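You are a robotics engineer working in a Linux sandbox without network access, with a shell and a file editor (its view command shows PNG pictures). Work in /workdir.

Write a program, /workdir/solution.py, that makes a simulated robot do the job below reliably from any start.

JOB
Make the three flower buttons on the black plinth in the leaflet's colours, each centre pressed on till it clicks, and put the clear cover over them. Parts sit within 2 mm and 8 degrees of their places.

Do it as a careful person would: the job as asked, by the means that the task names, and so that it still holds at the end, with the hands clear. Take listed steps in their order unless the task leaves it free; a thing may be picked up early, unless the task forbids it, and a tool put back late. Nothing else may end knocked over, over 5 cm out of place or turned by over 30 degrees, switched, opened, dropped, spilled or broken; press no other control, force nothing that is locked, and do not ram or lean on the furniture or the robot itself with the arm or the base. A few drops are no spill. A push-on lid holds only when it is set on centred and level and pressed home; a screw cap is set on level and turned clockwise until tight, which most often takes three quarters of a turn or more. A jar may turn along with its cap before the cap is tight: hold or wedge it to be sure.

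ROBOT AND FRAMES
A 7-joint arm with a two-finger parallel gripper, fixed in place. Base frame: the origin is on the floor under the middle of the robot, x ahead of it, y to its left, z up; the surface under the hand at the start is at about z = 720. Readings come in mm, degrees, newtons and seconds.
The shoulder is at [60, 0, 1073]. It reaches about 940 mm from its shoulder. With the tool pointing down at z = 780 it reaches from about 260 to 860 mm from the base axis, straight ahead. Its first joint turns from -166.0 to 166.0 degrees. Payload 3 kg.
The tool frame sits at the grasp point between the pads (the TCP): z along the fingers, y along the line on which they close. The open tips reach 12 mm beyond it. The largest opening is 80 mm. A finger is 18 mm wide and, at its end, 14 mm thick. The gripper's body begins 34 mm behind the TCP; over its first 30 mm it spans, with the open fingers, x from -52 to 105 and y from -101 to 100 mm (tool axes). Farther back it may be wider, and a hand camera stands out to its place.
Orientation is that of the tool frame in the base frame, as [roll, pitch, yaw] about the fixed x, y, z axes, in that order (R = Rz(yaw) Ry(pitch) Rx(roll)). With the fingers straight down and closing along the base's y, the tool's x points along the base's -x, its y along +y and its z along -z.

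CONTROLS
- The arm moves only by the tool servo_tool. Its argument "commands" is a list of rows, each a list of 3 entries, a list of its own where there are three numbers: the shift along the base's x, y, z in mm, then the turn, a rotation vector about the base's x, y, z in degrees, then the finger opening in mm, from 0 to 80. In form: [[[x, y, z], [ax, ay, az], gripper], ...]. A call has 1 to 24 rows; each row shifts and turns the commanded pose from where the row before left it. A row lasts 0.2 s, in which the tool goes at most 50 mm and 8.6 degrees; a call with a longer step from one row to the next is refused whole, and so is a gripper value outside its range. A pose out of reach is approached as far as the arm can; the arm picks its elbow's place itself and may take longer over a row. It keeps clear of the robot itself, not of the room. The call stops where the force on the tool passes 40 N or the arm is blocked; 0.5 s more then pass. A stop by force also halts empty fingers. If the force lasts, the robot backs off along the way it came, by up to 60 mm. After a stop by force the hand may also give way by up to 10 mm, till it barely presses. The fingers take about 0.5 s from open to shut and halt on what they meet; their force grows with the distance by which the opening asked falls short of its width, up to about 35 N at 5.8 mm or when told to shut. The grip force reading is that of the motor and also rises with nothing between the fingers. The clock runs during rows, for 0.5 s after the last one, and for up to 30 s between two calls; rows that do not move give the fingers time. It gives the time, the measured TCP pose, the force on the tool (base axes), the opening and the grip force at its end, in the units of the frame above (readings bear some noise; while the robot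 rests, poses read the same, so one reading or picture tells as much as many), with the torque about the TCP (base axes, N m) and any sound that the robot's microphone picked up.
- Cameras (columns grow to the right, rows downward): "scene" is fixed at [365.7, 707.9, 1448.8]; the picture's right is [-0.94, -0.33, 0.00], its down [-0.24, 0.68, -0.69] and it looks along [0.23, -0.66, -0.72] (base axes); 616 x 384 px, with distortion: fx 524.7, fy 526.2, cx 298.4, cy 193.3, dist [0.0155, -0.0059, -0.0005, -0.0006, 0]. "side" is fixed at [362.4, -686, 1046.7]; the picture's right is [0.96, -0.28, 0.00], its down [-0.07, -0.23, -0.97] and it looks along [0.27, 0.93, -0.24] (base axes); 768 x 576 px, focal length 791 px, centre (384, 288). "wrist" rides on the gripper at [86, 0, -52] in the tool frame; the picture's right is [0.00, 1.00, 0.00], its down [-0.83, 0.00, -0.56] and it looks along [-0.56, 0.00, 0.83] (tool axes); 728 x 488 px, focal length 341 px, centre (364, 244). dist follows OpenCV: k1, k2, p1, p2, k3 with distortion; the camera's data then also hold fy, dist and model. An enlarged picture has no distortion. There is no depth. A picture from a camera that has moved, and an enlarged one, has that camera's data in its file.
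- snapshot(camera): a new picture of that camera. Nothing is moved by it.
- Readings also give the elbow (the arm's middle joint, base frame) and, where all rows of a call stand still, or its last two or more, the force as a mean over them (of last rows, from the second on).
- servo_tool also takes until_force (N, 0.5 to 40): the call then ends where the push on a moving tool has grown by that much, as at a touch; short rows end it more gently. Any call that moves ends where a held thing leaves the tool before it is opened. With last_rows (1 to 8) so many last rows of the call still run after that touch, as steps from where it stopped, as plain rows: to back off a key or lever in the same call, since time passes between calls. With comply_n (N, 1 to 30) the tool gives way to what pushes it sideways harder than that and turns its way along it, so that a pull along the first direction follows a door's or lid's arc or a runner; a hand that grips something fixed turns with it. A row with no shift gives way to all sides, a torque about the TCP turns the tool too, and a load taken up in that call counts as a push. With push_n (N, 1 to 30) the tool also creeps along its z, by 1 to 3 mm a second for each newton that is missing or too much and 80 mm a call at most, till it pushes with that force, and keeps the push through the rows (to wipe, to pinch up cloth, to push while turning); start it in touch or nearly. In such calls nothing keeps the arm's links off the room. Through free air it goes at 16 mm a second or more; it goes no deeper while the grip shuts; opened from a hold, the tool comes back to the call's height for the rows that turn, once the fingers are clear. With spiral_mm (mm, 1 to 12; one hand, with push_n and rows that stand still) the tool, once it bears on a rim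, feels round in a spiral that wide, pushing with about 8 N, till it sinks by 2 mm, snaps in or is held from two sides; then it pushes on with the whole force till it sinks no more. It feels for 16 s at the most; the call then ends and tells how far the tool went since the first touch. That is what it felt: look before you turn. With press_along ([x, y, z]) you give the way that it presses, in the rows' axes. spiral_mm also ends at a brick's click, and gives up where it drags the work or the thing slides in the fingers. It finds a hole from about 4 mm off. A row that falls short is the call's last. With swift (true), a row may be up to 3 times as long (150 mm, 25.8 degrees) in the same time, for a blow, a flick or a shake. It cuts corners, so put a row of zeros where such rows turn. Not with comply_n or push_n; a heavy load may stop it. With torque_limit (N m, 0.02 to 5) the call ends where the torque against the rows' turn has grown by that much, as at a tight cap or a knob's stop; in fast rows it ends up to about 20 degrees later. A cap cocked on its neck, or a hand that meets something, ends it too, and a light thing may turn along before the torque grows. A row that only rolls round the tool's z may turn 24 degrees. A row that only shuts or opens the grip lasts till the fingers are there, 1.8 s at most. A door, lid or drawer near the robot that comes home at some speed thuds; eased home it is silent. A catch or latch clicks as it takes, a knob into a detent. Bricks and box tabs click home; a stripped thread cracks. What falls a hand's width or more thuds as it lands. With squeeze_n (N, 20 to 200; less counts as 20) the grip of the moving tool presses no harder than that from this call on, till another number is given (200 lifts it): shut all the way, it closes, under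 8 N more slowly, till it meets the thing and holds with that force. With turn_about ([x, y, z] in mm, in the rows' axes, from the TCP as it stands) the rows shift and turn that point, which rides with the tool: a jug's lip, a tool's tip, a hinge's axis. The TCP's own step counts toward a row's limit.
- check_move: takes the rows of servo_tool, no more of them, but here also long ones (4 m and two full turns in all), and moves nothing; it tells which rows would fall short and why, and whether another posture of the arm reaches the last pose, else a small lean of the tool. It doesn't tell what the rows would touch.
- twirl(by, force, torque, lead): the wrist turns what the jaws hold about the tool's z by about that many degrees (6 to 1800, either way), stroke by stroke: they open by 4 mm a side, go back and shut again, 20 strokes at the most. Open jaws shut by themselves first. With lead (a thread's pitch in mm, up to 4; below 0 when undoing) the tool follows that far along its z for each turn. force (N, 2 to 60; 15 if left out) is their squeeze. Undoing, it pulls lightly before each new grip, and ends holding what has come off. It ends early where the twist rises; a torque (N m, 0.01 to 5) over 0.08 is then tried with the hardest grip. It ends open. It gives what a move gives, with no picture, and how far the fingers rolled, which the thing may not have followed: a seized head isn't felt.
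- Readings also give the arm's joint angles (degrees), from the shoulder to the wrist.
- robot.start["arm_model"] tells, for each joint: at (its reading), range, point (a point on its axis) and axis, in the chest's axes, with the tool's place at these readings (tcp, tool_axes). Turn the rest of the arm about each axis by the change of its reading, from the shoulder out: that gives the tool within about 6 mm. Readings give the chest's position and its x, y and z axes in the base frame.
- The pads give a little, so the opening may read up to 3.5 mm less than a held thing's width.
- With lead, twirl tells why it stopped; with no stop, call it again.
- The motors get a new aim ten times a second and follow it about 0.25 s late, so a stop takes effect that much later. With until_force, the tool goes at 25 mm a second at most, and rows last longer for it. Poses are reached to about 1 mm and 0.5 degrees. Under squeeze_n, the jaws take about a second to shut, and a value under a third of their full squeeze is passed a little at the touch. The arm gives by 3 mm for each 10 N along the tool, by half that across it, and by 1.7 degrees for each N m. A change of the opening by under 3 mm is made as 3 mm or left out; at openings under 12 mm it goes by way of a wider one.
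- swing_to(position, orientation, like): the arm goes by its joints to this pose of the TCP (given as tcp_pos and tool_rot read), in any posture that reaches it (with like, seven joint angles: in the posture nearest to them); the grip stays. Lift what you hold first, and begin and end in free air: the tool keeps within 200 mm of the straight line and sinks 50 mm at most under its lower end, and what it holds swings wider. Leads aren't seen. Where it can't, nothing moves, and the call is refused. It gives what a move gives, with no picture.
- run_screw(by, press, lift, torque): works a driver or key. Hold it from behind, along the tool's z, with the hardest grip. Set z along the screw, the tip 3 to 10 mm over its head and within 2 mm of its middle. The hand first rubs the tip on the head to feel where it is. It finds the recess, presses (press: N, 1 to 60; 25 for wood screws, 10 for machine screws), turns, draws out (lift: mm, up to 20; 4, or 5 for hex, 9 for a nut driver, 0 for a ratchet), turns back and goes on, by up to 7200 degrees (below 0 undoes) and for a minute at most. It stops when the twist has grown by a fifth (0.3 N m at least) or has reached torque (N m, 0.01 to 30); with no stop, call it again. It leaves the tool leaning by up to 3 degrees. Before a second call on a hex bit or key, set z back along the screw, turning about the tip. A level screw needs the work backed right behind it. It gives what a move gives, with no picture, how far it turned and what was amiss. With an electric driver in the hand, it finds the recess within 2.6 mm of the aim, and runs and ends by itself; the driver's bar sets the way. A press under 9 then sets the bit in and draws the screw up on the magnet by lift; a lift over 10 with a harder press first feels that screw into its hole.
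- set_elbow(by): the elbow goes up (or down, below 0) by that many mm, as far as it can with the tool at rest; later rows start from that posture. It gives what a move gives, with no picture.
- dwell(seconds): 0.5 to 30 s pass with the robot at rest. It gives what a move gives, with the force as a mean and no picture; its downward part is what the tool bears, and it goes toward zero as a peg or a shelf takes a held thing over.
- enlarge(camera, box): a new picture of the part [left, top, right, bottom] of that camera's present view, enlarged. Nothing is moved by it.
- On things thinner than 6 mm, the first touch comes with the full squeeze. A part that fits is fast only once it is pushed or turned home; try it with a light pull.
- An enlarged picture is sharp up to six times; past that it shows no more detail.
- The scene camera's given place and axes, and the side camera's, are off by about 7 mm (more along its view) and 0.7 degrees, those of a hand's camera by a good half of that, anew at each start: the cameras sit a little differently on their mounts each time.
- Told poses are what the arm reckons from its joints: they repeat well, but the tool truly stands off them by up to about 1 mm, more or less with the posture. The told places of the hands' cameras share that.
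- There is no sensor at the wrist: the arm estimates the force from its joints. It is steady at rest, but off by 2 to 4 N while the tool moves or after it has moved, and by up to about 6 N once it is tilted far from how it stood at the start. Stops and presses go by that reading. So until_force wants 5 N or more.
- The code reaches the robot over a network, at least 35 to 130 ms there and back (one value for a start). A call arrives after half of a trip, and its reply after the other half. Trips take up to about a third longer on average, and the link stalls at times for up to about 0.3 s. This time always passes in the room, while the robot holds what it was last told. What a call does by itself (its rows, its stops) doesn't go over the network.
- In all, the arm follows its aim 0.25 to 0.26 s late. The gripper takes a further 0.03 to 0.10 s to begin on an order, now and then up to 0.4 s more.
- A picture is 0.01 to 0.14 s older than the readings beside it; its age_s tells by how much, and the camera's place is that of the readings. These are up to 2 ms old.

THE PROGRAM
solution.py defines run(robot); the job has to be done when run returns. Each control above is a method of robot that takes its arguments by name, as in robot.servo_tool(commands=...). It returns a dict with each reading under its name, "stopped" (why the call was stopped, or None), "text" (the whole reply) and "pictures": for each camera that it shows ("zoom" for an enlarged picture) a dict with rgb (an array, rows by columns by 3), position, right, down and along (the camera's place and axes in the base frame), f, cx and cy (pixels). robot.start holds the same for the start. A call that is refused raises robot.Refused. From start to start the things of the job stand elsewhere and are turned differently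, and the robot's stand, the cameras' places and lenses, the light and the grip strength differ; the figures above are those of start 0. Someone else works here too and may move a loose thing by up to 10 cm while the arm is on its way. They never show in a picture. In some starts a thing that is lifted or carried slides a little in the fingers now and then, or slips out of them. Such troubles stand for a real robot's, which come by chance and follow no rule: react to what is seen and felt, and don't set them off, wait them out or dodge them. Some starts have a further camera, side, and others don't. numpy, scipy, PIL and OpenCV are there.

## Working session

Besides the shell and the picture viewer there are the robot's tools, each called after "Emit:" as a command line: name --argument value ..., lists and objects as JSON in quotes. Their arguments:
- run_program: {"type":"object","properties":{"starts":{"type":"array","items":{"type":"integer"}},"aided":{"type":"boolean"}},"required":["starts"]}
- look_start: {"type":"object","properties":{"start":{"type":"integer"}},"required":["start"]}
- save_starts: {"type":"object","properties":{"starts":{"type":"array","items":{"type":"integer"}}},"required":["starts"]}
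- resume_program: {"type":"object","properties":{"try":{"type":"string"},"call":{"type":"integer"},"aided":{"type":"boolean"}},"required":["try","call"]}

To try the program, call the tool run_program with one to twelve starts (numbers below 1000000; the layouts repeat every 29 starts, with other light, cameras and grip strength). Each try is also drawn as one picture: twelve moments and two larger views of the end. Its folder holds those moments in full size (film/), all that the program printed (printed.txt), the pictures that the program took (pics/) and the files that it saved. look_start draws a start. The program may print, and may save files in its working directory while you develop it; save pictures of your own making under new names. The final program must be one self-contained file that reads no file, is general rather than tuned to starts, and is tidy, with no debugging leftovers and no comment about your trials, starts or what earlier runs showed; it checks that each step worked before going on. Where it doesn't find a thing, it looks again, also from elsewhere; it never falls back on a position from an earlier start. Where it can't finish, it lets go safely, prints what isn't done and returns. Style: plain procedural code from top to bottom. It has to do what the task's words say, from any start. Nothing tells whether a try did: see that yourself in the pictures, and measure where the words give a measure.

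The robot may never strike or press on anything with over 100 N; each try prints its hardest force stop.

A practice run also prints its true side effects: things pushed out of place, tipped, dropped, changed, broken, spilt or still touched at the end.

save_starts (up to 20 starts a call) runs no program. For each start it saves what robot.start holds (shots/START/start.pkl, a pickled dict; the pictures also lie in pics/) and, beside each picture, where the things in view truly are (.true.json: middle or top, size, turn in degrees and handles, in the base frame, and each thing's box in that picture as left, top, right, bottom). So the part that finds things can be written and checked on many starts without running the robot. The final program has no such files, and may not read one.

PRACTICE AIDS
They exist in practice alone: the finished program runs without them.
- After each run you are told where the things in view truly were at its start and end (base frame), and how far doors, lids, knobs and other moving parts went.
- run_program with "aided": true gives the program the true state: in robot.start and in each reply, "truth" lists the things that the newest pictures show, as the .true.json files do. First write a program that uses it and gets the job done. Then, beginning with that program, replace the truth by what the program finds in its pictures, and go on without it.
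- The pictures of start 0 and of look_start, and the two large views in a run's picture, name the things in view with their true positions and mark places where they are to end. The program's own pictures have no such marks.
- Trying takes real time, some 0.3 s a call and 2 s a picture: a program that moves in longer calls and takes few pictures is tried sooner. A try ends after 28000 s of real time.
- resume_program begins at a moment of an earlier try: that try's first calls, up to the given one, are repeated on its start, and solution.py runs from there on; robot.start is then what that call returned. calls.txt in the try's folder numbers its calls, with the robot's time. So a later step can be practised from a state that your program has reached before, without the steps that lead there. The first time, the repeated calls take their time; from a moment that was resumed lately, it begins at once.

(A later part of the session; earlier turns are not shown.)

```bash
cd /workdir && ls dev && wc -l dev/*.py && cat dev/build.sh
```

```text
aided.py
base.py
build.sh
c1.py
cal1.py
cal2.py
cams.py
d1.py
d2.py
d3.py
d4.py
d5.py
debug.py
ds.py
ed.py
ev1.py
f1.py
f2.py
f3.py
f4.py
f5.py
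f6.py
f7.py
f8.py
feat_back.npy
feat_centre.npy
gather.py
h1.py
i1.py
i2.py
i3.py
i4.py
i5.py
lf1.py
lf2.py
lg.sh
m.png
m2.png
m3.png
m4.png
maps
meas1.py
meas2.py
mont.py
mounts.pkl
o1.py
off.py
p1_geom.py
p2_vision.py
p3_motion.py
p4_find.py
p5_job.py
s1.py
sm.py
st1.py
st2.py
st3.py
summ.py
summ2.py
t1.py
t2.py
t3.py
t4.py
t5.py
tile.py
util.py
x_noise.py
    32 dev/aided.py
    15 dev/base.py
    18 dev/c1.py
    28 dev/cal1.py
    22 dev/cal2.py
     8 dev/cams.py
     8 dev/d1.py
    19 dev/d2.py
    26 dev/d3.py
    15 dev/d4.py
    20 dev/d5.py
    77 dev/debug.py
    35 dev/ds.py
     7 dev/ed.py
    24 dev/ev1.py
     9 dev/f1.py
    16 dev/f2.py
    27 dev/f3.py
    10 dev/f4.py
    14 dev/f5.py
     6 dev/f6.py
     6 dev/f7.py
    11 dev/f8.py
    81 dev/gather.py
    17 dev/h1.py
    26 dev/i1.py
    12 dev/i2.py
    27 dev/i3.py
     9 dev/i4.py
    33 dev/i5.py
    27 dev/lf1.py
    17 dev/lf2.py
    41 dev/meas1.py
    17 dev/meas2.py
    11 dev/mont.py
    27 dev/o1.py
    24 dev/off.py
   168 dev/p1_geom.py
   386 dev/p2_vision.py
   220 dev/p3_motion.py
   341 dev/p4_find.py
   522 dev/p5_job.py
     3 dev/s1.py
    36 dev/sm.py
    12 dev/st1.py
     9 dev/st2.py
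    16 dev/st3.py
    14 dev/summ.py
     9 dev/summ2.py
    13 dev/t1.py
    17 dev/t2.py
     4 dev/t3.py
    17 dev/t4.py
    21 dev/t5.py
    13 dev/tile.py
    20 dev/util.py
    28 dev/x_noise.py
  2691 total
#!/bin/bash
cd /workdir/dev
case $1 in
 aided) cat p1_*.py p2_*.py p3_*.py aided.py p5_*.py debug.py > ../solution.py;;
 debug) cat p[1-5]_*.py debug.py > ../solution.py;;
 final) cat p[1-5]_*.py > ../solution.py;;
esac
[ -n "$2" ] && cat $2 >> ../solution.py
python3 -m py_compile ../solution.py && wc -l ../solution.py
```

```bash
cd /workdir/dev && cat p1.py p2.py
```

```text
cat: p1.py: No such file or directory
cat: p2.py: No such file or directory
```

```bash
cd /workdir/dev && cat p1_geom.py p2_vision.py
```

```text
"""Make three flower buttons on the plinth as the leaflet shows and put the clear cover over them.

Lengths are in mm and angles in degrees. A pose is a 4 x 4 matrix into the base frame.
"""
from itertools import combinations, product

import cv2
import numpy as np
from scipy import fft
from scipy.ndimage import distance_transform_edt, gaussian_filter1d
from scipy.optimize import least_squares
from scipy.spatial.transform import Rotation

TABLE = 720.0

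# The leaflet's steps in their order: kind of part, colour and seat.
STEPS = ([("back", None, seat) for seat in range(3)]
         + [("large", colour, seat) for seat, colour in enumerate(("orange", "pink", "green"))]
         + [("small", colour, seat) for seat, colour in enumerate(("white", "yellow", "red"))]
         + [("centre", None, seat) for seat in range(3)] + [("cover", None, 1)])

# The plinth's frame: origin in the mouth of the middle hole, x along the row, the label on the -y side.
PLINTH_TOP = 27.0
SEATS = (-55.0, 0.0, 55.0)
STEP = (83.5, 24.5, 6.0)
BASE = (100.0, 40.0)
HOLE_RADIUS = 5.6

# A back's origin is the middle of its disc's upper face, a ring's its middle (a petal along x),
# a centre's the middle of its underside and the cover's the middle of its top.
DISC_RADIUS, POST_RADIUS, POST_HEIGHT, SHANK_RADIUS, BACK_FOOT = 12.0, 3.5, 11.0, 4.9, 9.0
TIPPED = 38.0
IVORY = (0.006, 0.035)
HUES = {"large": {"orange": 45.0, "pink": -25.0, "green": 160.0}, "small": {"yellow": 80.0, "red": 0.0}}
PETALS = {"large": (12.35, 8.65), "small": (8.9, 6.1)}
RING_ON_PEG = 22.5
CENTRE_PROFILE = ((7.5, 0.0), (7.5, 6.0), (7.3, 7.24), (6.74, 8.35), (5.85, 9.24), (4.74, 9.8), (3.5, 10.0))
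SOCKET_RADIUS = 4.2
COVER, ROUNDING, WALL = (87.5, 28.5, 34.0), 2.5, 3.0
LEAFLET_LEAN, LEAFLET_HALF = 30.0, 210

# The height of each part's origin over the plinth's when it is seated.
SEATED = {"back": 2.0, "large": 3.5, "small": 6.5, "centre": 8.0, "cover": 28.0}

# Per kind its solids: half length and half width (no width where it is round), bottom and top.
SOLIDS = {"back": [(DISC_RADIUS, 0, -2, 0), (POST_RADIUS, 0, 0, POST_HEIGHT), (SHANK_RADIUS, 0, -BACK_FOOT, -2)],
          "centre": [(7.5, 0, 0, 10)], "large": [(21, 0, -1.5, 1.5)], "small": [(15, 0, -1.5, 1.5)], "cover": [(COVER[0], COVER[1], -COVER[2], 0)],
          "plinth": [(BASE[0], BASE[1], -PLINTH_TOP, -STEP[2]), (STEP[0], STEP[1], -STEP[2], 0)]}

TIP = 12.0
FINGER_EDGES = (((9, 40, -5.9), (9, 48, -5.9)), ((9, 40, 9), (9, 54, 9)), ((9, 49.2, -6), (9, 49.2, 9)),
                ((9, 54.15, -6), (9, 54.15, 9)), ((-9, 40, -6), (-9, 47.5, -6)), ((9, 39.9, -6), (2.5, 39.9, -6)),
                ((-2.5, 39.9, -6), (-9, 39.9, -6)), ((9, 55.6, -6), (9, 66.6, -22)), ((9, 48, -6), (9, 58.5, -22)))
SHOULDER = np.array([60.0, 0.0, 1073.0])

state = {}


# ---------------------------------------------------------------- geometry

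def shift(x=0.0, y=0.0, z=0.0):
    pose = np.eye(4)
    pose[:3, 3] = x, y, z
    return pose


def turn(x=0.0, y=0.0, z=0.0):
    """The pose of a rotation vector."""
    pose = np.eye(4)
    pose[:3, :3] = Rotation.from_rotvec([x, y, z], degrees=True).as_matrix()
    return pose


def inverse(pose):
    return np.linalg.inv(pose)


def apply(pose, points):
    return np.asarray(points, float) @ pose[:3, :3].T + pose[:3, 3]


def nudged(pose, change):
    """The pose shifted by change[:3] and turned about its own origin by change[3:], in base axes."""
    result = turn(*change[3:]) @ pose
    result[:3, 3] = pose[:3, 3] + change[:3]
    return result


def difference(start, end):
    """The change that nudges one pose into another."""
    rotation = Rotation.from_matrix(end[:3, :3] @ start[:3, :3].T).as_rotvec(degrees=True)
    return np.r_[end[:3, 3] - start[:3, 3], rotation]


def direction(angle):
    angle = np.radians(angle)
    return np.stack([np.cos(angle), np.sin(angle), np.zeros_like(angle)], -1)


def bearing(vector):
    return float(np.degrees(np.arctan2(vector[1], vector[0])))


def wrapped(angle, period=360.0):
    return (angle + period / 2) % period - period / 2


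def unit(vectors):
    return vectors / (np.linalg.norm(vectors, axis=-1, keepdims=True) + 1e-12)


def apart(a, b):
    """The level distance between two poses."""
    return float(np.linalg.norm(a[:2, 3] - b[:2, 3]))


def tilt_of(pose):
    return float(np.degrees(np.arccos(np.clip(abs(pose[2, 2]), 0, 1))))


def lean_onto(axis):
    """The rotation vector that takes the vertical onto this axis."""
    normal = np.cross([0.0, 0.0, 1.0], axis)
    return unit(normal) * np.degrees(np.arctan2(np.linalg.norm(normal), axis[2]))


def tool_pose(place, heading, lean=(0.0, 0.0, 0.0)):
    """Fingers down with the hand camera looking toward the heading, then leant."""
    return shift(*place) @ turn(*lean) @ turn(z=heading) @ turn(y=180.0)


def tool_angles(pose):
    """Heading and lean of a tool pose, the heading counted within the wrist's range."""
    lean = lean_onto(-pose[:3, 2])
    heading = bearing(-(turn(*-lean) @ pose)[:3, 0])
    middle = bearing(pose[:3, 3]) + 45.0
    return middle + wrapped(heading - middle), lean


def at_height(pose, z):
    return shift(z=z - pose[2, 3]) @ pose


def box_points(low, high, spacing):
    """Points on the faces of a box."""
    axes = [np.linspace(a, b, int(np.ceil((b - a) / spacing)) + 1) for a, b in zip(low, high)]
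    points = np.stack(np.meshgrid(*axes), -1).reshape(-1, 3)
    return points[(np.isclose(points, low) | np.isclose(points, high)).any(1)]


def corners_of(kind):
    """Points that enclose a thing, in its own frame."""
    return np.vstack([box_points((-x, -y, bottom), (x, y, top), 1000.0) if y else x * direction(np.arange(0.0, 360.0, 30.0)) + [0, 0, z]
                      for x, y, bottom, top in SOLIDS[kind] for z in (bottom, top)])


def on_plinth(kind, seat):
    """A part's proper pose in the plinth's frame."""
    return shift(SEATS[seat], 0.0, SEATED[kind]) @ turn(z=36.0 if kind == "small" else 0.0)


def proper_pose(kind, seat):
    return state["plinth"] @ on_plinth(kind, seat)


def steps_left():
    return [step for step in STEPS if (step[0], step[2]) not in state["built"]]

# ---------------------------------------------------------------- pictures

def told_pose(picture):
    pose = shift(*picture["position"])
    axes = np.column_stack([picture["right"], picture["down"], picture["along"]])
    pose[:3, :3] = Rotation.from_matrix(axes).as_matrix()
    return pose


def mount_pose(error):
    return shift(*error[:3]) @ turn(*error[3:])


def hand_view(picture):
    """A picture of the hand camera, with the camera's true pose and the fingers that stand in it."""
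    told = told_pose(picture)
    return {"rgb": np.ascontiguousarray(picture["rgb"]), "told": told, "pose": told @ state["mount"],
            "f": picture["f"], "middle": np.array([picture["cx"], picture["cy"]]) - 0.5,
            "tool": told @ inverse(state["camera"]), "opening": state["opening"], "load": state["load"]}


def from_tool(view):
    """The same view with the tool frame in place of the base frame."""
    return {**view, "pose": inverse(view["tool"]) @ view["pose"], "tool": np.eye(4)}


def project(view, points):
    local = (np.asarray(points, float) - view["pose"][:3, 3]) @ view["pose"][:3, :3]
    return view["middle"] + view["f"] * local[..., :2] / np.maximum(local[..., 2:], 1.0)


def pixels_per_mm(view, point):
    return view["f"] / max((point - view["pose"][:3, 3]) @ view["pose"][:3, 2], 1.0)


def sample(image, pixels):
    """The image at these pixels, which may have any shape."""
    flat = pixels.reshape(-1, 2).astype(np.float32)
    padded = np.resize(flat, (-(-len(flat) // 1024), 1024, 2))
    values = cv2.remap(image, padded, None, cv2.INTER_LINEAR, borderMode=cv2.BORDER_REPLICATE)
    return values.reshape(-1, *image.shape[2:])[:len(flat)].reshape(pixels.shape[:-1] + image.shape[2:])


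def finger_boxes(opening):
    """Boxes (low corner, high corner) in the tool frame that the fingers fill."""
    inner = opening / 2
    one = [((-9, inner, -8), (9, inner + 14.5, TIP)), ((-10, inner + 9, -18), (10, inner + 21, -8)),
           ((-11, inner + 12, -34), (11, inner + 27, -18))]
    other = [((low[0], -high[1], low[2]), (high[0], -low[1], high[2])) for low, high in one]
    return np.array(one + other, float)


def screens(view, with_load):
    """The boxes in the tool frame that hide the room: the fingers and, if asked for, a load other than the clear cover."""
    load = view["load"]
    opaque = with_load and 0.0 < abs(load).max(initial=0.0) < 60.0
    return list(finger_boxes(view["opening"])) + ([(load.min(0), load.max(0))] if opaque else [])


def in_picture(view, points):
    pixels = project(view, points)
    return (pixels > 3).all(-1) & (pixels < np.subtract(view["rgb"].shape[1::-1], 4)).all(-1)


def in_sight(view, points, with_load=True):
    """Which points lie in the picture and are not behind a finger or the load."""
    seen = in_picture(view, points)
    into_tool = inverse(view["tool"])
    eye = apply(into_tool, view["pose"][:3, 3])
    rays = apply(into_tool, points) - eye + 1e-9
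    for low, high in screens(view, with_load):
        a, b = (low - 0.3 - eye) / rays, (high + 0.3 - eye) / rays
        enter, leave = np.minimum(a, b).max(-1), np.maximum(a, b).min(-1)
        seen &= ~((enter < leave) & (enter < 1.0))
    return seen


def tones(view, kind):
    """Log brightness and two colour shares, weighted for the edges of this kind of thing."""
    if "tones" not in view:
        rgb = cv2.GaussianBlur(view["rgb"].astype(np.float32), (0, 0), 0.8) + 10.0
        total = rgb.sum(2)
        view["tones"] = np.dstack([np.log(total), (rgb[..., 0] - rgb[..., 1]) / total,
                                   (rgb[..., 1] - rgb[..., 2]) / total])
    weights = (0.35, 4.0, 4.0) if kind in PETALS else (1.0, 1.5, 1.5)
    return view["tones"] * np.float32(weights)


def edge_field(image, blur, faint):
    """Per pixel the doubled angle of the edge's normal as a vector, near 1 long where the edge is clear."""
    smooth = cv2.GaussianBlur(image, (0, 0), blur)
    gx, gy = (cv2.Sobel(smooth, cv2.CV_32F, a, 1 - a, scale=blur / 8).reshape(*image.shape[:2], -1) for a in (1, 0))
    xx, yy, xy = (gx * gx).sum(2), (gy * gy).sum(2), (gx * gy).sum(2)
    return np.dstack([xx - yy, 2 * xy]) / (xx + yy + faint ** 2)[..., None]


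def doubled(normals):
    return np.stack([normals[..., 0] ** 2 - normals[..., 1] ** 2, 2 * normals[..., 0] * normals[..., 1]], -1)


# ---------------------------------------------------------------- outlines of the things
# Each gives, in the thing's frame and for an eye in that frame, rows of:
# a point on an edge, the edge's direction, and +1, -1 or 0 where its left is brighter, darker or either.

def circle(radius, z, count, sign=0.0):
    angles = np.arange(count) * 360.0 / count
    return np.c_[radius * direction(angles) + [0, 0, z], direction(angles + 90), np.full(count, sign)]


def line(start, end, spacing, sign=0.0, trim=0.0):
    start, end = np.array(start, float), np.array(end, float)
    length = np.linalg.norm(end - start)
    count = max(int(round((length - 2 * trim) / spacing)), 1)
    along = trim + (np.arange(count) + 0.5) / count * (length - 2 * trim)
    way = unit(end - start)
    return np.c_[start + along[:, None] * way, np.tile(way, (count, 1)), np.full(count, sign)]


def rectangle(half_x, half_y, z, spacing, trim=3.0):
    corners = [(half_x, -half_y, z), (half_x, half_y, z), (-half_x, half_y, z), (-half_x, -half_y, z)]
    return np.vstack([line(corners[i], corners[(i + 1) % 4], spacing, trim=trim) for i in range(4)])


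def behind_cylinder(points, eye, radius, low, high):
    """Which points an upright cylinder about the z axis hides from the eye."""
    rays = eye - points
    heights = np.linspace(low, high, 8)[:, None]
    part = (heights - points[:, 2]) / np.where(abs(rays[:, 2]) < 1e-6, 1e-6, rays[:, 2])
    crossing = points[:, :2] + part[..., None] * rays[:, :2]
    return ((part > 0) & (np.linalg.norm(crossing, axis=-1) < radius)).any(0)


def post_outline(eye, bare_from, radius=POST_RADIUS, height=POST_HEIGHT):
    side = radius * direction(bearing(eye) + 90.0)
    edges = [circle(radius - 1.0, height, 20, 1.0)]
    if np.hypot(*eye[:2]) > 0.4 * abs(eye[2]):
        edges += [line(s * side + [0, 0, bare_from + 0.5], s * side + [0, 0, height - 1.8], 0.8) for s in (1, -1)]
    return np.vstack(edges)


def disc_outline(eye, radius, height):
    """A back's disc from one side, with the stub of this size that stands on it."""
    upper, lower = circle(DISC_RADIUS, 0.0, 72), circle(DISC_RADIUS, -2.0, 72)
    facing = unit(upper[:, :3]) @ unit(eye)
    upper[facing < 0.15, 6] = 1.0
    upper = upper[~behind_cylinder(upper[:, :3], eye, radius + 0.7, 0.5, height)]
    return np.vstack([upper, lower[facing > 0.35], post_outline(eye, 0.0, radius, height)])


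def back_outline(eye):
    if eye[2] > -1.0:
        return disc_outline(eye, POST_RADIUS, POST_HEIGHT)
    return disc_outline((eye + [0, 0, 2.0]) * [1, -1, -1], SHANK_RADIUS, BACK_FOOT - 2.0) * [1, -1, -1, 1, -1, -1, 1] - [0, 0, 2, 0, 0, 0, 0]


def ring_outline(eye, kind):
    offset, radius = PETALS[kind]
    rounding = 1.4
    petals = np.repeat(np.arange(5) * 72.0, 17)
    angles = petals + np.tile(np.linspace(-72, 72, 17), 5)
    spine = offset * direction(petals) + (radius - rounding) * direction(angles)
    along = direction(angles + 90)
    outward = unit(np.cross(along, eye - spine)) * np.sign(eye[2])
    return np.c_[spine + rounding * outward, along, np.zeros(len(spine))]


def silhouette(surface, eye, count, sign=0.0):
    """The outline of the convex body that these points span."""
    ahead = unit(surface.mean(0) - eye)
    right = unit(np.cross(ahead, [0.3, 0.2, 1.0]))
    rays = surface - eye
    flat = 100 * np.c_[rays @ right, rays @ np.cross(ahead, right)] / (rays @ ahead)[:, None]
    order = cv2.convexHull(flat.astype(np.float32), clockwise=True, returnPoints=False)[:, 0]
    corners = surface[np.r_[order, order[0]]]
    run = np.r_[0, np.cumsum(np.linalg.norm(np.diff(corners, axis=0), axis=1))]
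    steps = np.linspace(0, run[-1], count, endpoint=False)
    points, before, after = (np.column_stack([np.interp((steps + by) % run[-1], run, axis) for axis in corners.T]) for by in (0, -0.7, 0.7))
    return np.c_[points, unit(after - before), np.full(count, sign)]


def bare_centre_outline(eye):
    return silhouette(np.vstack([circle(radius, z, 48)[:, :3] for radius, z in CENTRE_PROFILE]), eye, 64)


def centre_outline(eye):
    """The silhouette with the underside's edges, or with the shoulder where the bright dome meets the wall that mirrors the table."""
    if unit(eye)[2] < -0.2:
        return np.vstack([bare_centre_outline(eye), circle(CENTRE_PROFILE[0][0], 0.0, 40), circle(SOCKET_RADIUS, 0.0, 30)])
    shoulder = circle(6.85, 7.3, 60, 1.0)
    return np.vstack([bare_centre_outline(eye), shoulder[(shoulder[:, :2] @ unit(eye[:2]) > -2.0) & (unit(eye)[2] > 0.4)]])


def seats_outline(eye):
    """On each seat the hole or the widest part."""
    edges = []
    for seat, x in enumerate(SEATS):
        kind = next((kind for kind in ("large", "back") if (kind, seat) in state["built"]), None)
        origin = np.array([x, 0, SEATED.get(kind, 0.0)])
        edges.append((outline(kind, eye - origin) if kind else circle(HOLE_RADIUS, 0.0, 36, -1.0)) + np.r_[origin, 0, 0, 0, 0])
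    return np.vstack(edges)


def plinth_outline(eye):
    """The seats, and the step's upper edges where no part hides them."""
    step = rectangle(STEP[0], STEP[1], 0.0, 3.0)
    for seat, x in enumerate(SEATS):
        if ("large", seat) in state["built"]:
            step = step[~behind_cylinder(step[:, :3] - [x, 0, 0], eye - [x, 0, 0], 21.0, 2.0, 10.0)]
    return np.vstack([step, seats_outline(eye)])


def cover_outline(eye):
    """The rounded box, which is lighter than what lies behind it, and the inner edge of its rim."""
    half_x, half_y, height = COVER
    rings = [(ROUNDING * np.cos(angle), ROUNDING * (np.sin(angle) - 1.0)) for angle in np.linspace(0, np.pi / 2, 5)] + [(ROUNDING, -height)]
    corner = np.vstack([radius * direction(np.linspace(0, 90, 5)) + [half_x - ROUNDING, half_y - ROUNDING, z] for radius, z in rings])
    surface = np.vstack([corner * [x, y, 1] for x in (1, -1) for y in (1, -1)])
    return np.vstack([silhouette(surface, eye, 200, 1.0), rectangle(half_x - WALL, half_y - WALL, -height, 5.0)])


def fingers_outline(eye):
    """Edges of the fully open fingers, in the tool frame."""
    one = np.vstack([line(start, end, 0.8, trim=1.0) for start, end in FINGER_EDGES])
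    return np.vstack([one, one * [1, -1, 1, 1, -1, 1, 1]])


def outline(kind, eye):
    if kind in PETALS:
        return ring_outline(eye, kind)
    if kind == "post":
        return post_outline(eye, 6.0)
    return {"back": back_outline, "centre": centre_outline, "plinth": plinth_outline, "seats": seats_outline,
            "cover": cover_outline, "bare centre": bare_centre_outline, "fingers": fingers_outline}[kind](eye)


def visible_outline(view, kind, pose):
    """Points of the thing's outline that the view shows: own frame, pixels, pixel normals and signs."""
    edges = outline(kind, apply(inverse(pose), view["pose"][:3, 3]))
    points = apply(pose, edges[:, :3])
    edges = edges[in_picture(view, points) if kind == "fingers" else in_sight(view, points, kind in ("plinth", "seats"))]
    pixels = project(view, apply(pose, edges[:, :3]))
    along = unit(project(view, apply(pose, edges[:, :3] + 0.1 * edges[:, 3:6])) - pixels)
    return edges[:, :3], pixels, np.c_[along[:, 1], -along[:, 0]], edges[:, 6]


# ---------------------------------------------------------------- fitting outlines to pictures

def field_of(view, kind, point, blur):
    """The view's edges. For the shiny centres only sharp ones count, since their shadows are stronger than they."""
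    scale = pixels_per_mm(view, point)
    blur = round(max(blur * scale, 1.0) * 2) / 2
    if (kind, blur) not in view:
        image = tones(view, kind)
        if kind == "centre":
            image = 2.4 * (image - cv2.GaussianBlur(image, (0, 0), max(0.3 * scale, 1.5)))
        view[kind, blur] = edge_field(image, blur, 0.012)
    return view[kind, blur]


def agreement(views, kind, pose):
    """From 0 to 1: how well the pictures' edges run along the thing's outline."""
    votes = []
    for view in views:
        _, pixels, normals, _ = visible_outline(view, kind, pose)
        if len(pixels):
            votes.append((sample(field_of(view, kind, pose[:3, 3], 0.15), pixels) * doubled(normals)).sum(1))
    votes = np.concatenate(votes) if votes else np.zeros(0)
    return float(votes.sum() / max(len(votes), 20))


def best_shift(views, kind, pose, span, step):
    """The level shift within the span (one for both x and y, or one each) at which the outline meets most edges: (score, pose)."""
    offsets = [np.arange(-(reach // step), reach // step + 1) * step for reach in np.broadcast_to(span, 2)]
    grid = np.stack(np.meshgrid(*offsets, [0.0]), -1).reshape(-1, 3)
    total, count = np.zeros(len(grid)), 0
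    for view in views:
        points, _, normals, _ = visible_outline(view, kind, pose)
        if len(points):
            pixels = project(view, apply(pose, points)[None] + grid[:, None])
            total += (sample(field_of(view, kind, pose[:3, 3], 0.7 * step), pixels) * doubled(normals)).sum((1, 2))
            count += len(points)
    best = int(np.argmax(total))
    return total[best] / max(count, 20), shift(*grid[best]) @ pose


def find_edges(view, kind, pose, reach):
    """The picture's edges within reach of the outline: own points, found pixels, normals, px per mm, weights."""
    points, pixels, normals, signs = visible_outline(view, kind, pose)
    scale = pixels_per_mm(view, pose[:3, 3])
    if not len(points):
        return points, pixels, normals, scale, signs
    reach = max(reach * scale, 2.5)
    across = np.linspace(-1.25, 1.25, 51) * reach
    along = np.linspace(-1, 1, 5) * max(0.3 * scale, 1.0)
    spots = (pixels[:, None, None] + across[None, :, None, None] * normals[:, None, None]
             + along[None, None, :, None] * (normals[:, ::-1] * [1, -1])[:, None, None])
    spacing = across[1] - across[0]
    blur = max(1.0, 0.08 * scale, 0.08 * reach) / spacing
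    slope = gaussian_filter1d(sample(tones(view, kind), spots).mean(2), blur, axis=1, order=1, mode="nearest") * blur
    strength = np.linalg.norm(slope, axis=2) * (signs[:, None] * slope[..., 0] >= 0)
    peaks = np.zeros_like(strength)
    peaks[:, 1:-1] = strength[:, 1:-1] * (strength[:, 1:-1] >= np.maximum(strength[:, :-2], strength[:, 2:]))
    index = np.clip(np.argmax(peaks * np.exp(-(across / reach) ** 2), 1), 1, len(across) - 2)
    before, peak, after = (strength[np.arange(len(index)), index + k] for k in (-1, 0, 1))
    fine = np.clip(0.5 * (after - before) / np.maximum(2 * peak - before - after, 1e-9), -0.5, 0.5)
    weights = peak ** 2 / (peak ** 2 + 0.012 ** 2) * (index > 1)
    return points, pixels + normals * (across[index] + fine * spacing)[:, None], normals, scale, weights


def edge_misses(view, pose, edges):
    points, pixels, normals, scale, _ = edges
    return ((project(view, apply(pose, points)) - pixels) * normals).sum(1) / scale


def fit(views, kind, pose, slack, reaches=(1.5, 0.8, 0.5, 0.4), prior=None):
    """The pose at which the outline lies on the edges. The slack says how far it may be from the prior."""
    prior = pose if prior is None else prior
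    slack = np.array(slack, float)
    for reach in reaches:
        edges = [find_edges(view, kind, pose, reach) for view in views]
        weights = np.concatenate([e[4] for e in edges])
        for _ in range(4):
            trials = [pose] + [nudged(pose, 0.01 * row) for row in np.eye(6)]
            misses = np.array([np.concatenate([edge_misses(v, trial, e) for v, e in zip(views, edges)]) for trial in trials])
            slopes = (misses[1:] - misses[0]) / 0.01
            trust = weights / (1 + (misses[0] / (0.3 * reach)) ** 2) ** 2 / 0.3 ** 2
            normal = (slopes * trust) @ slopes.T + np.diag(slack ** -2)
            pull = (slopes * trust) @ misses[0] + difference(prior, pose) / slack ** 2
            pose = nudged(pose, -np.linalg.solve(normal, pull))
    return pose


def best_fit(views, kind, guesses, span, slack):
    """Try each guess within the span and fit the most promising ones: (agreement, pose)."""
    step = {"centre": 0.25, "bare centre": 0.25, "back": 0.4, "post": 0.2, "fingers": 1.0}.get(kind, 0.5)
    reaches = (min(3.0 * step, 1.5), min(1.6 * step, 0.8), 0.5, 0.4)
    ranked = sorted((best_shift(views, kind, guess, span, step) for guess in guesses), key=lambda pair: -pair[0])
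    poses = [fit(views, kind, pose, slack, reaches) for score, pose in ranked[:3] if score >= 0.75 * ranked[0][0]] or [guesses[0]]
    return max(((agreement(views, kind, pose), pose) for pose in poses), key=lambda pair: pair[0])


# ---------------------------------------------------------------- how the hand camera sits on its mount

def matched_rays(views):
    """Features that two views share: rows of both views' numbers and both rays in the cameras' axes."""
    sift = cv2.SIFT_create(contrastThreshold=0.012, enable_precise_upscale=True)
    found = [sift.detectAndCompute(cv2.cvtColor(view["rgb"], cv2.COLOR_RGB2GRAY), None) for view in views]
    rays = [[(*((spot.pt - view["middle"]) / view["f"]), 1.0) for spot in spots] for view, (spots, _) in zip(views, found)]
    rows = []
    for a, b in combinations([index for index in range(len(views)) if len(rays[index]) > 1], 2):
        for best, second in cv2.BFMatcher().knnMatch(found[a][1], found[b][1], k=2):
            if best.distance < 0.8 * second.distance:
                rows.append((a, b, *rays[a][best.queryIdx], *rays[b][best.trainIdx]))
    return np.reshape(rows, (-1, 8))


def triangulate(views, matches, mount):
    """Per match: the point, by how much its two rays miss each other, and whether they cross well."""
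    poses = np.array([view["told"] @ mount for view in views])
    a, b = poses[matches[:, 0].astype(int)], poses[matches[:, 1].astype(int)]
    ray_a, ray_b = (unit(np.einsum("nij,nj->ni", p[:, :3, :3], r)) for p, r in ((a, matches[:, 2:5]), (b, matches[:, 5:])))
    normal, base = np.cross(ray_a, ray_b), b[:, :3, 3] - a[:, :3, 3]
    square = (normal ** 2).sum(1) + 1e-9
    far_a, far_b = ((np.cross(base, ray) * normal).sum(1) / square for ray in (ray_b, ray_a))
    sound = (np.minimum(far_a, far_b) > 150.0) & (np.minimum(far_a, far_b) < 800.0) & (square > 0.02)
    return a[:, :3, 3] + far_a[:, None] * ray_a, (unit(normal) * base).sum(1), sound


def solve_mount(views, matches):
    """The camera's error on its mount, and how sure it is: the turn from shared features, the shift from the fingers."""
    _, misses, sound = triangulate(views, matches, np.eye(4))
    matches = matches[sound & (abs(misses) < 15.0)]
    place, spread, error = np.zeros(3), 4.0, np.zeros(6)
    own = [{**view, "pose": np.eye(4)} for view in views]
    for span in (15.0, 2.0):
        def residuals(values):
            return np.r_[triangulate(views, matches, mount_pose(values))[1], 0.5 * (values[:3] - place) / spread, values[3:]]

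        error = least_squares(residuals, error, loss="cauchy", f_scale=0.7).x
        tool = inverse(state["camera"] @ mount_pose(np.r_[place, error[3:]]))
        guesses = [shift(z=z) @ tool for z in np.arange(-1.6, 1.61, 0.08) * span]
        score, tool = best_fit(own, "fingers", guesses, span, (9, 9, 9, 0.01, 0.01, 0.01))
        place, spread = inverse(tool @ state["camera"])[:3, 3], 0.1
    return mount_pose(np.r_[place, error[3:]]), score
```

```bash
cd /workdir/dev && cat p3_motion.py
```

```text
# ---------------------------------------------------------------- what the hand must keep clear of

BODY_POINTS = np.vstack([
    box_points((-22, -102, -60), (22, 102, -34), 12.0), box_points((-32, -110, -105), (32, 104, -60), 20.0),
    box_points((-53, -22, -102), (-32, 22, -56), 15.0), box_points((-62, -62, -240), (62, 62, -105), 30.0),
    apply(shift(90, 0, -62) @ turn(y=-34.0), box_points((-15, -15, -13), (13, 15, 13), 10.0))])
NO_LOAD = np.zeros((0, 3))


def finger_points(opening):
    return np.vstack([box_points(low, high, 4.0) for low, high in finger_boxes(opening)])


def distance_to(points, kind, pose):
    """The least distance of the points from a thing, below 0 inside it."""
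    local = apply(inverse(pose), points)
    least = np.inf
    for half_x, half_y, bottom, top in SOLIDS[kind]:
        level = abs(local[:, :2]) - [half_x, half_y] if half_y else np.hypot(*local[:, :2].T)[:, None] - half_x
        beyond = np.c_[level, abs(local[:, 2] - (top + bottom) / 2) - (top - bottom) / 2]
        least = (np.linalg.norm(np.maximum(beyond, 0), axis=1) + np.minimum(beyond.max(1), 0)).min(initial=least)
    return least


def leaflet_gaps(points):
    """Each point's distance from the leaflets, below 0 behind them."""
    leaflet = state["leaflet"]
    if leaflet is None:
        return np.full(len(points), 1000.0)
    local = apply(inverse(leaflet["pose"]), points)
    beside = np.interp(local[:, 0], leaflet["sideways"], leaflet["bare"])
    return np.where(beside > 3.0, np.hypot(np.maximum(local[:, 2], 0.0), beside - 3.0), local[:, 2])


def leaflet_gap(tool):
    """The distance of the hand and its load from the leaflets."""
    return leaflet_gaps(apply(tool, np.vstack([BODY_POINTS, finger_boxes(80.0).reshape(-1, 3), state["load"]]))).min()


def obstacles():
    """Kind and pose of all that is known to stand on the table."""
    seated = [(kind, proper_pose(kind, seat)) for kind, seat in state["built"]]
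    return [("plinth", state["plinth"])] + seated + [(thing["kind"], thing["pose"]) for thing in state["things"]]


def clearance(tool, opening, work):
    """The hand's least distance from its surroundings. The fingers may meet what lies at the work's pose, and touch down."""
    body, fingers = apply(tool, BODY_POINTS), apply(tool, finger_points(opening))
    least = min(leaflet_gaps(np.vstack([body, fingers])).min() - 2.0, body[:, 2].min() - TABLE)
    body = body[body[:, 2] < TABLE + 80.0]
    for kind, pose in obstacles():
        free = kind != "plinth" and apart(pose, work) < 6.0
        least = min(least, distance_to(body if free else np.vstack([body, fingers + [0, 0, 6.0 * (kind == "plinth")]]), kind, pose))
    return least


def spare_reach(tool):
    """By how much the arm could stretch farther in this pose."""
    flange = tool[:3, 3] - 207.0 * tool[:3, 2] - SHOULDER
    along = flange @ tool[:3, 2]
    return 719.0 - np.hypot(along, np.sqrt(flange @ flange - along ** 2) - 88.0)


def awkwardness(tool):
    """A cost for wrist headings far from the natural one; infinite out of reach."""
    heading = tool_angles(tool)[0] - bearing(tool[:3, 3])
    if not -92.0 <= heading <= 190.0 or spare_reach(tool) < 4.0:
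        return np.inf
    return abs(heading) / 90.0 + max(12.0 - spare_reach(tool), 0.0) / 4.0


# ---------------------------------------------------------------- moving

OVER_THE_SHOULDER = ((-380, 250, 1200, 10), (-380, -50, 1200, 30), (-60, -150, 1330, 30), (200, -150, 1330, 15), (450, 0, 1150, 0))
STILL = np.zeros(6)


def holding():
    return len(state["load"]) > 0


def note(reply):
    """Keep the readings of a reply, and where a load was lost; True if the call was not stopped."""
    tool = shift(*reply["tcp_pos"])
    tool[:3, :3] = Rotation.from_euler("xyz", reply["tool_rot"], degrees=True).as_matrix()
    state.update(tool=tool, opening=reply["opening"], force=np.array(reply["ft_force"], float))
    if holding() and (reply["opening"] < state["width"] - 5.5 or "left the tool" in (reply.get("stopped") or "")):
        state.update(dropped=apply(tool, state["load"]).mean(0), load=NO_LOAD)
    state["clicks"] += sum(line.startswith("heard") and ("snap" in line or "click" in line) for line in reply["text"].splitlines())
    return not reply.get("stopped")


def rows_of(changes):
    return [[[float(v) for v in change[:3]], [float(v) for v in change[3:]], float(state["grip"])] for change in changes]


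def servo(changes, **options):
    """Send rows of (shift, turn); False if they were stopped."""
    rows = rows_of(changes)
    return all(note(state["robot"].servo_tool(commands=rows[first:first + 24], **options)) for first in range(0, len(rows), 24))


def poses_between(start, end, step, turn_step=7.5):
    (heading, lean), (last_heading, last_lean) = tool_angles(start), tool_angles(end)
    way = end[:3, 3] - start[:3, 3]
    angle = np.hypot(last_heading - heading, np.linalg.norm(last_lean - lean))
    count = int(np.ceil(max(np.linalg.norm(way) / step, angle / turn_step, 1.0)))
    return [tool_pose(start[:3, 3] + t * way, heading + t * (last_heading - heading), lean + t * (last_lean - lean))
            for t in np.arange(1, count + 1) / count]


def move(*targets, step=35.0, rest=0, **options):
    """Go in straight lines through the targets; False if stopped on the way."""
    poses = [state["tool"]]
    for target in targets:
        poses += poses_between(poses[-1], target, step)
    return servo([difference(a, b) for a, b in zip(poses, poses[1:])] + [STILL] * rest, **options)


def rise(height, step=15.0, rest=0):
    return move(shift(z=height) @ state["tool"], step=step, rest=rest)


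def settle(target, within=0.3):
    """Land on a target in free air. The arm skips tiny steps, so each correction rides on a small bob."""
    bob = np.array([0, 0, 2.5, 0, 0, 0])
    for attempt in range(8):
        miss = difference(state["tool"], target)
        if np.hypot(*miss[:2]) < within + 0.03 * attempt and abs(miss[2]) < 1.0 and np.linalg.norm(miss[3:]) < 0.6:
            return
        if np.linalg.norm(miss[:3]) > 10.0 or np.linalg.norm(miss[3:]) > 5.0 or not servo([bob + miss, -bob]):
            return


def lower(target, step=2.0, force=6.0):
    """Go down to the target, stopping at a touch: how far above it the tool ends."""
    move(target, step=step, until_force=force)
    return state["tool"][2, 3] - target[2, 3]


def set_grip(opening):
    state["grip"] = float(np.clip(opening, 0.0, 80.0))
    return servo([STILL] * 3)


def travel(target, opening=None):
    """Rise over the things, go across, keeping off the leaflet, and come down on the target."""
    here, hand = state["tool"], np.vstack([BODY_POINTS, [0, 0, TIP], state["load"]])
    lowest = min(apply(pose, hand)[:, 2].min() - pose[2, 3] for pose in (here, target))
    height = max(TABLE + 62.0 - lowest, min(here[2, 3], target[2, 3]))
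    start, end = (at_height(pose, max(pose[2, 3], height)) for pose in (here, target))
    across, needed = [end], min(12.0, leaflet_gap(start) - 1.0, leaflet_gap(end) - 1.0)
    for back in (30.0, 60.0, 90.0, 120.0):
        way = [start] + across
        if min(leaflet_gap(pose) for a, b in zip(way, way[1:]) for pose in poses_between(a, b, 20.0)) >= needed:
            break
        across = [shift(*back * unit(state["leaflet"]["pose"][:3, 2] * [1, 1, 0])) @ pose for pose in (start, end)] + [end]
    if start[2, 3] > here[2, 3] + 3.0 and not move(start, step=20.0):
        return False
    if opening is not None and not holding():
        state["grip"] = opening
    return move(*across, target, rest=2)


def reachable(*targets):
    poses = [state["tool"], *targets]
    reply = state["robot"].check_move(commands=rows_of([difference(a, b) for a, b in zip(poses, poses[1:])]))
    return "would fall short" not in reply


def swing(target):
    """Go to a pose in free air by the joints, into the arm's natural posture."""
    angles = Rotation.from_matrix(target[:3, :3]).as_euler("xyz", degrees=True)
    try:
        note(state["robot"].swing_to(position=target[:3, 3].tolist(), orientation=angles.tolist(),
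                                     like=[bearing(target[:3, 3]), 0, 0, 130, 0, 50, 0]))
    except state["robot"].Refused:
        move(target)


def unwind(target):
    """Reach the first pose. An arm that begins behind the robot's mast has to come over the shoulder."""
    if state["tool"][0, 3] < 0 and not reachable(at_height(target, state["tool"][2, 3])):
        way = [state["tool"]] + [tool_pose(place, heading) for *place, heading in OVER_THE_SHOULDER]
        for start, end in zip(way, way[1:]):
            servo([difference(start, end) / 12] * 12)
    swing(target)


def look(points, margin):
    """The views (one or none) that the hand camera gives of these points, enlarged."""
    lens = state["lens"]
    pixels = project({**lens, "pose": state["tool"] @ state["camera"] @ state["mount"]}, points)
    distance = np.linalg.norm(np.mean(points, 0) - apply(state["tool"], state["camera"][:3, 3]))
    size = np.array(lens["size"], float)
    low, high = pixels.min(0) - margin * lens["f"] / distance, pixels.max(0) + margin * lens["f"] / distance
    low, high = np.clip(low, 0, size), np.clip(high, 0, size)
    if (high - low < 6).any():
        return []
    half = size / 2 * np.clip(((high - low) / size).max(), 1 / 6, 1.0)
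    middle = np.clip((low + high) / 2, half, size - half)
    box = [int(round(v)) for v in (*(middle - half), *(middle + half))]
    return [hand_view(state["robot"].enlarge(camera="wrist", box=box)["pictures"]["zoom"])]


def look_at(kind, pose, margin=6.0):
    return look(apply(pose, corners_of(kind)), margin)


def viewpoint(point, height, ahead, turned=0.0):
    """A free pose in reach with the TCP that high over the point and up to that far beyond it."""
    heading = bearing(point) + np.clip(45.0 + wrapped(turned - 45.0), -80.0, 170.0)
    pose = tool_pose(point + [0, 0, height] + ahead * direction(heading), heading)
    for _ in range(40):
        if spare_reach(pose) > 15.0 and leaflet_gap(pose) > 20.0:
            break
        pose = shift(*-6.0 * direction(bearing(point))) @ pose
    return pose
```

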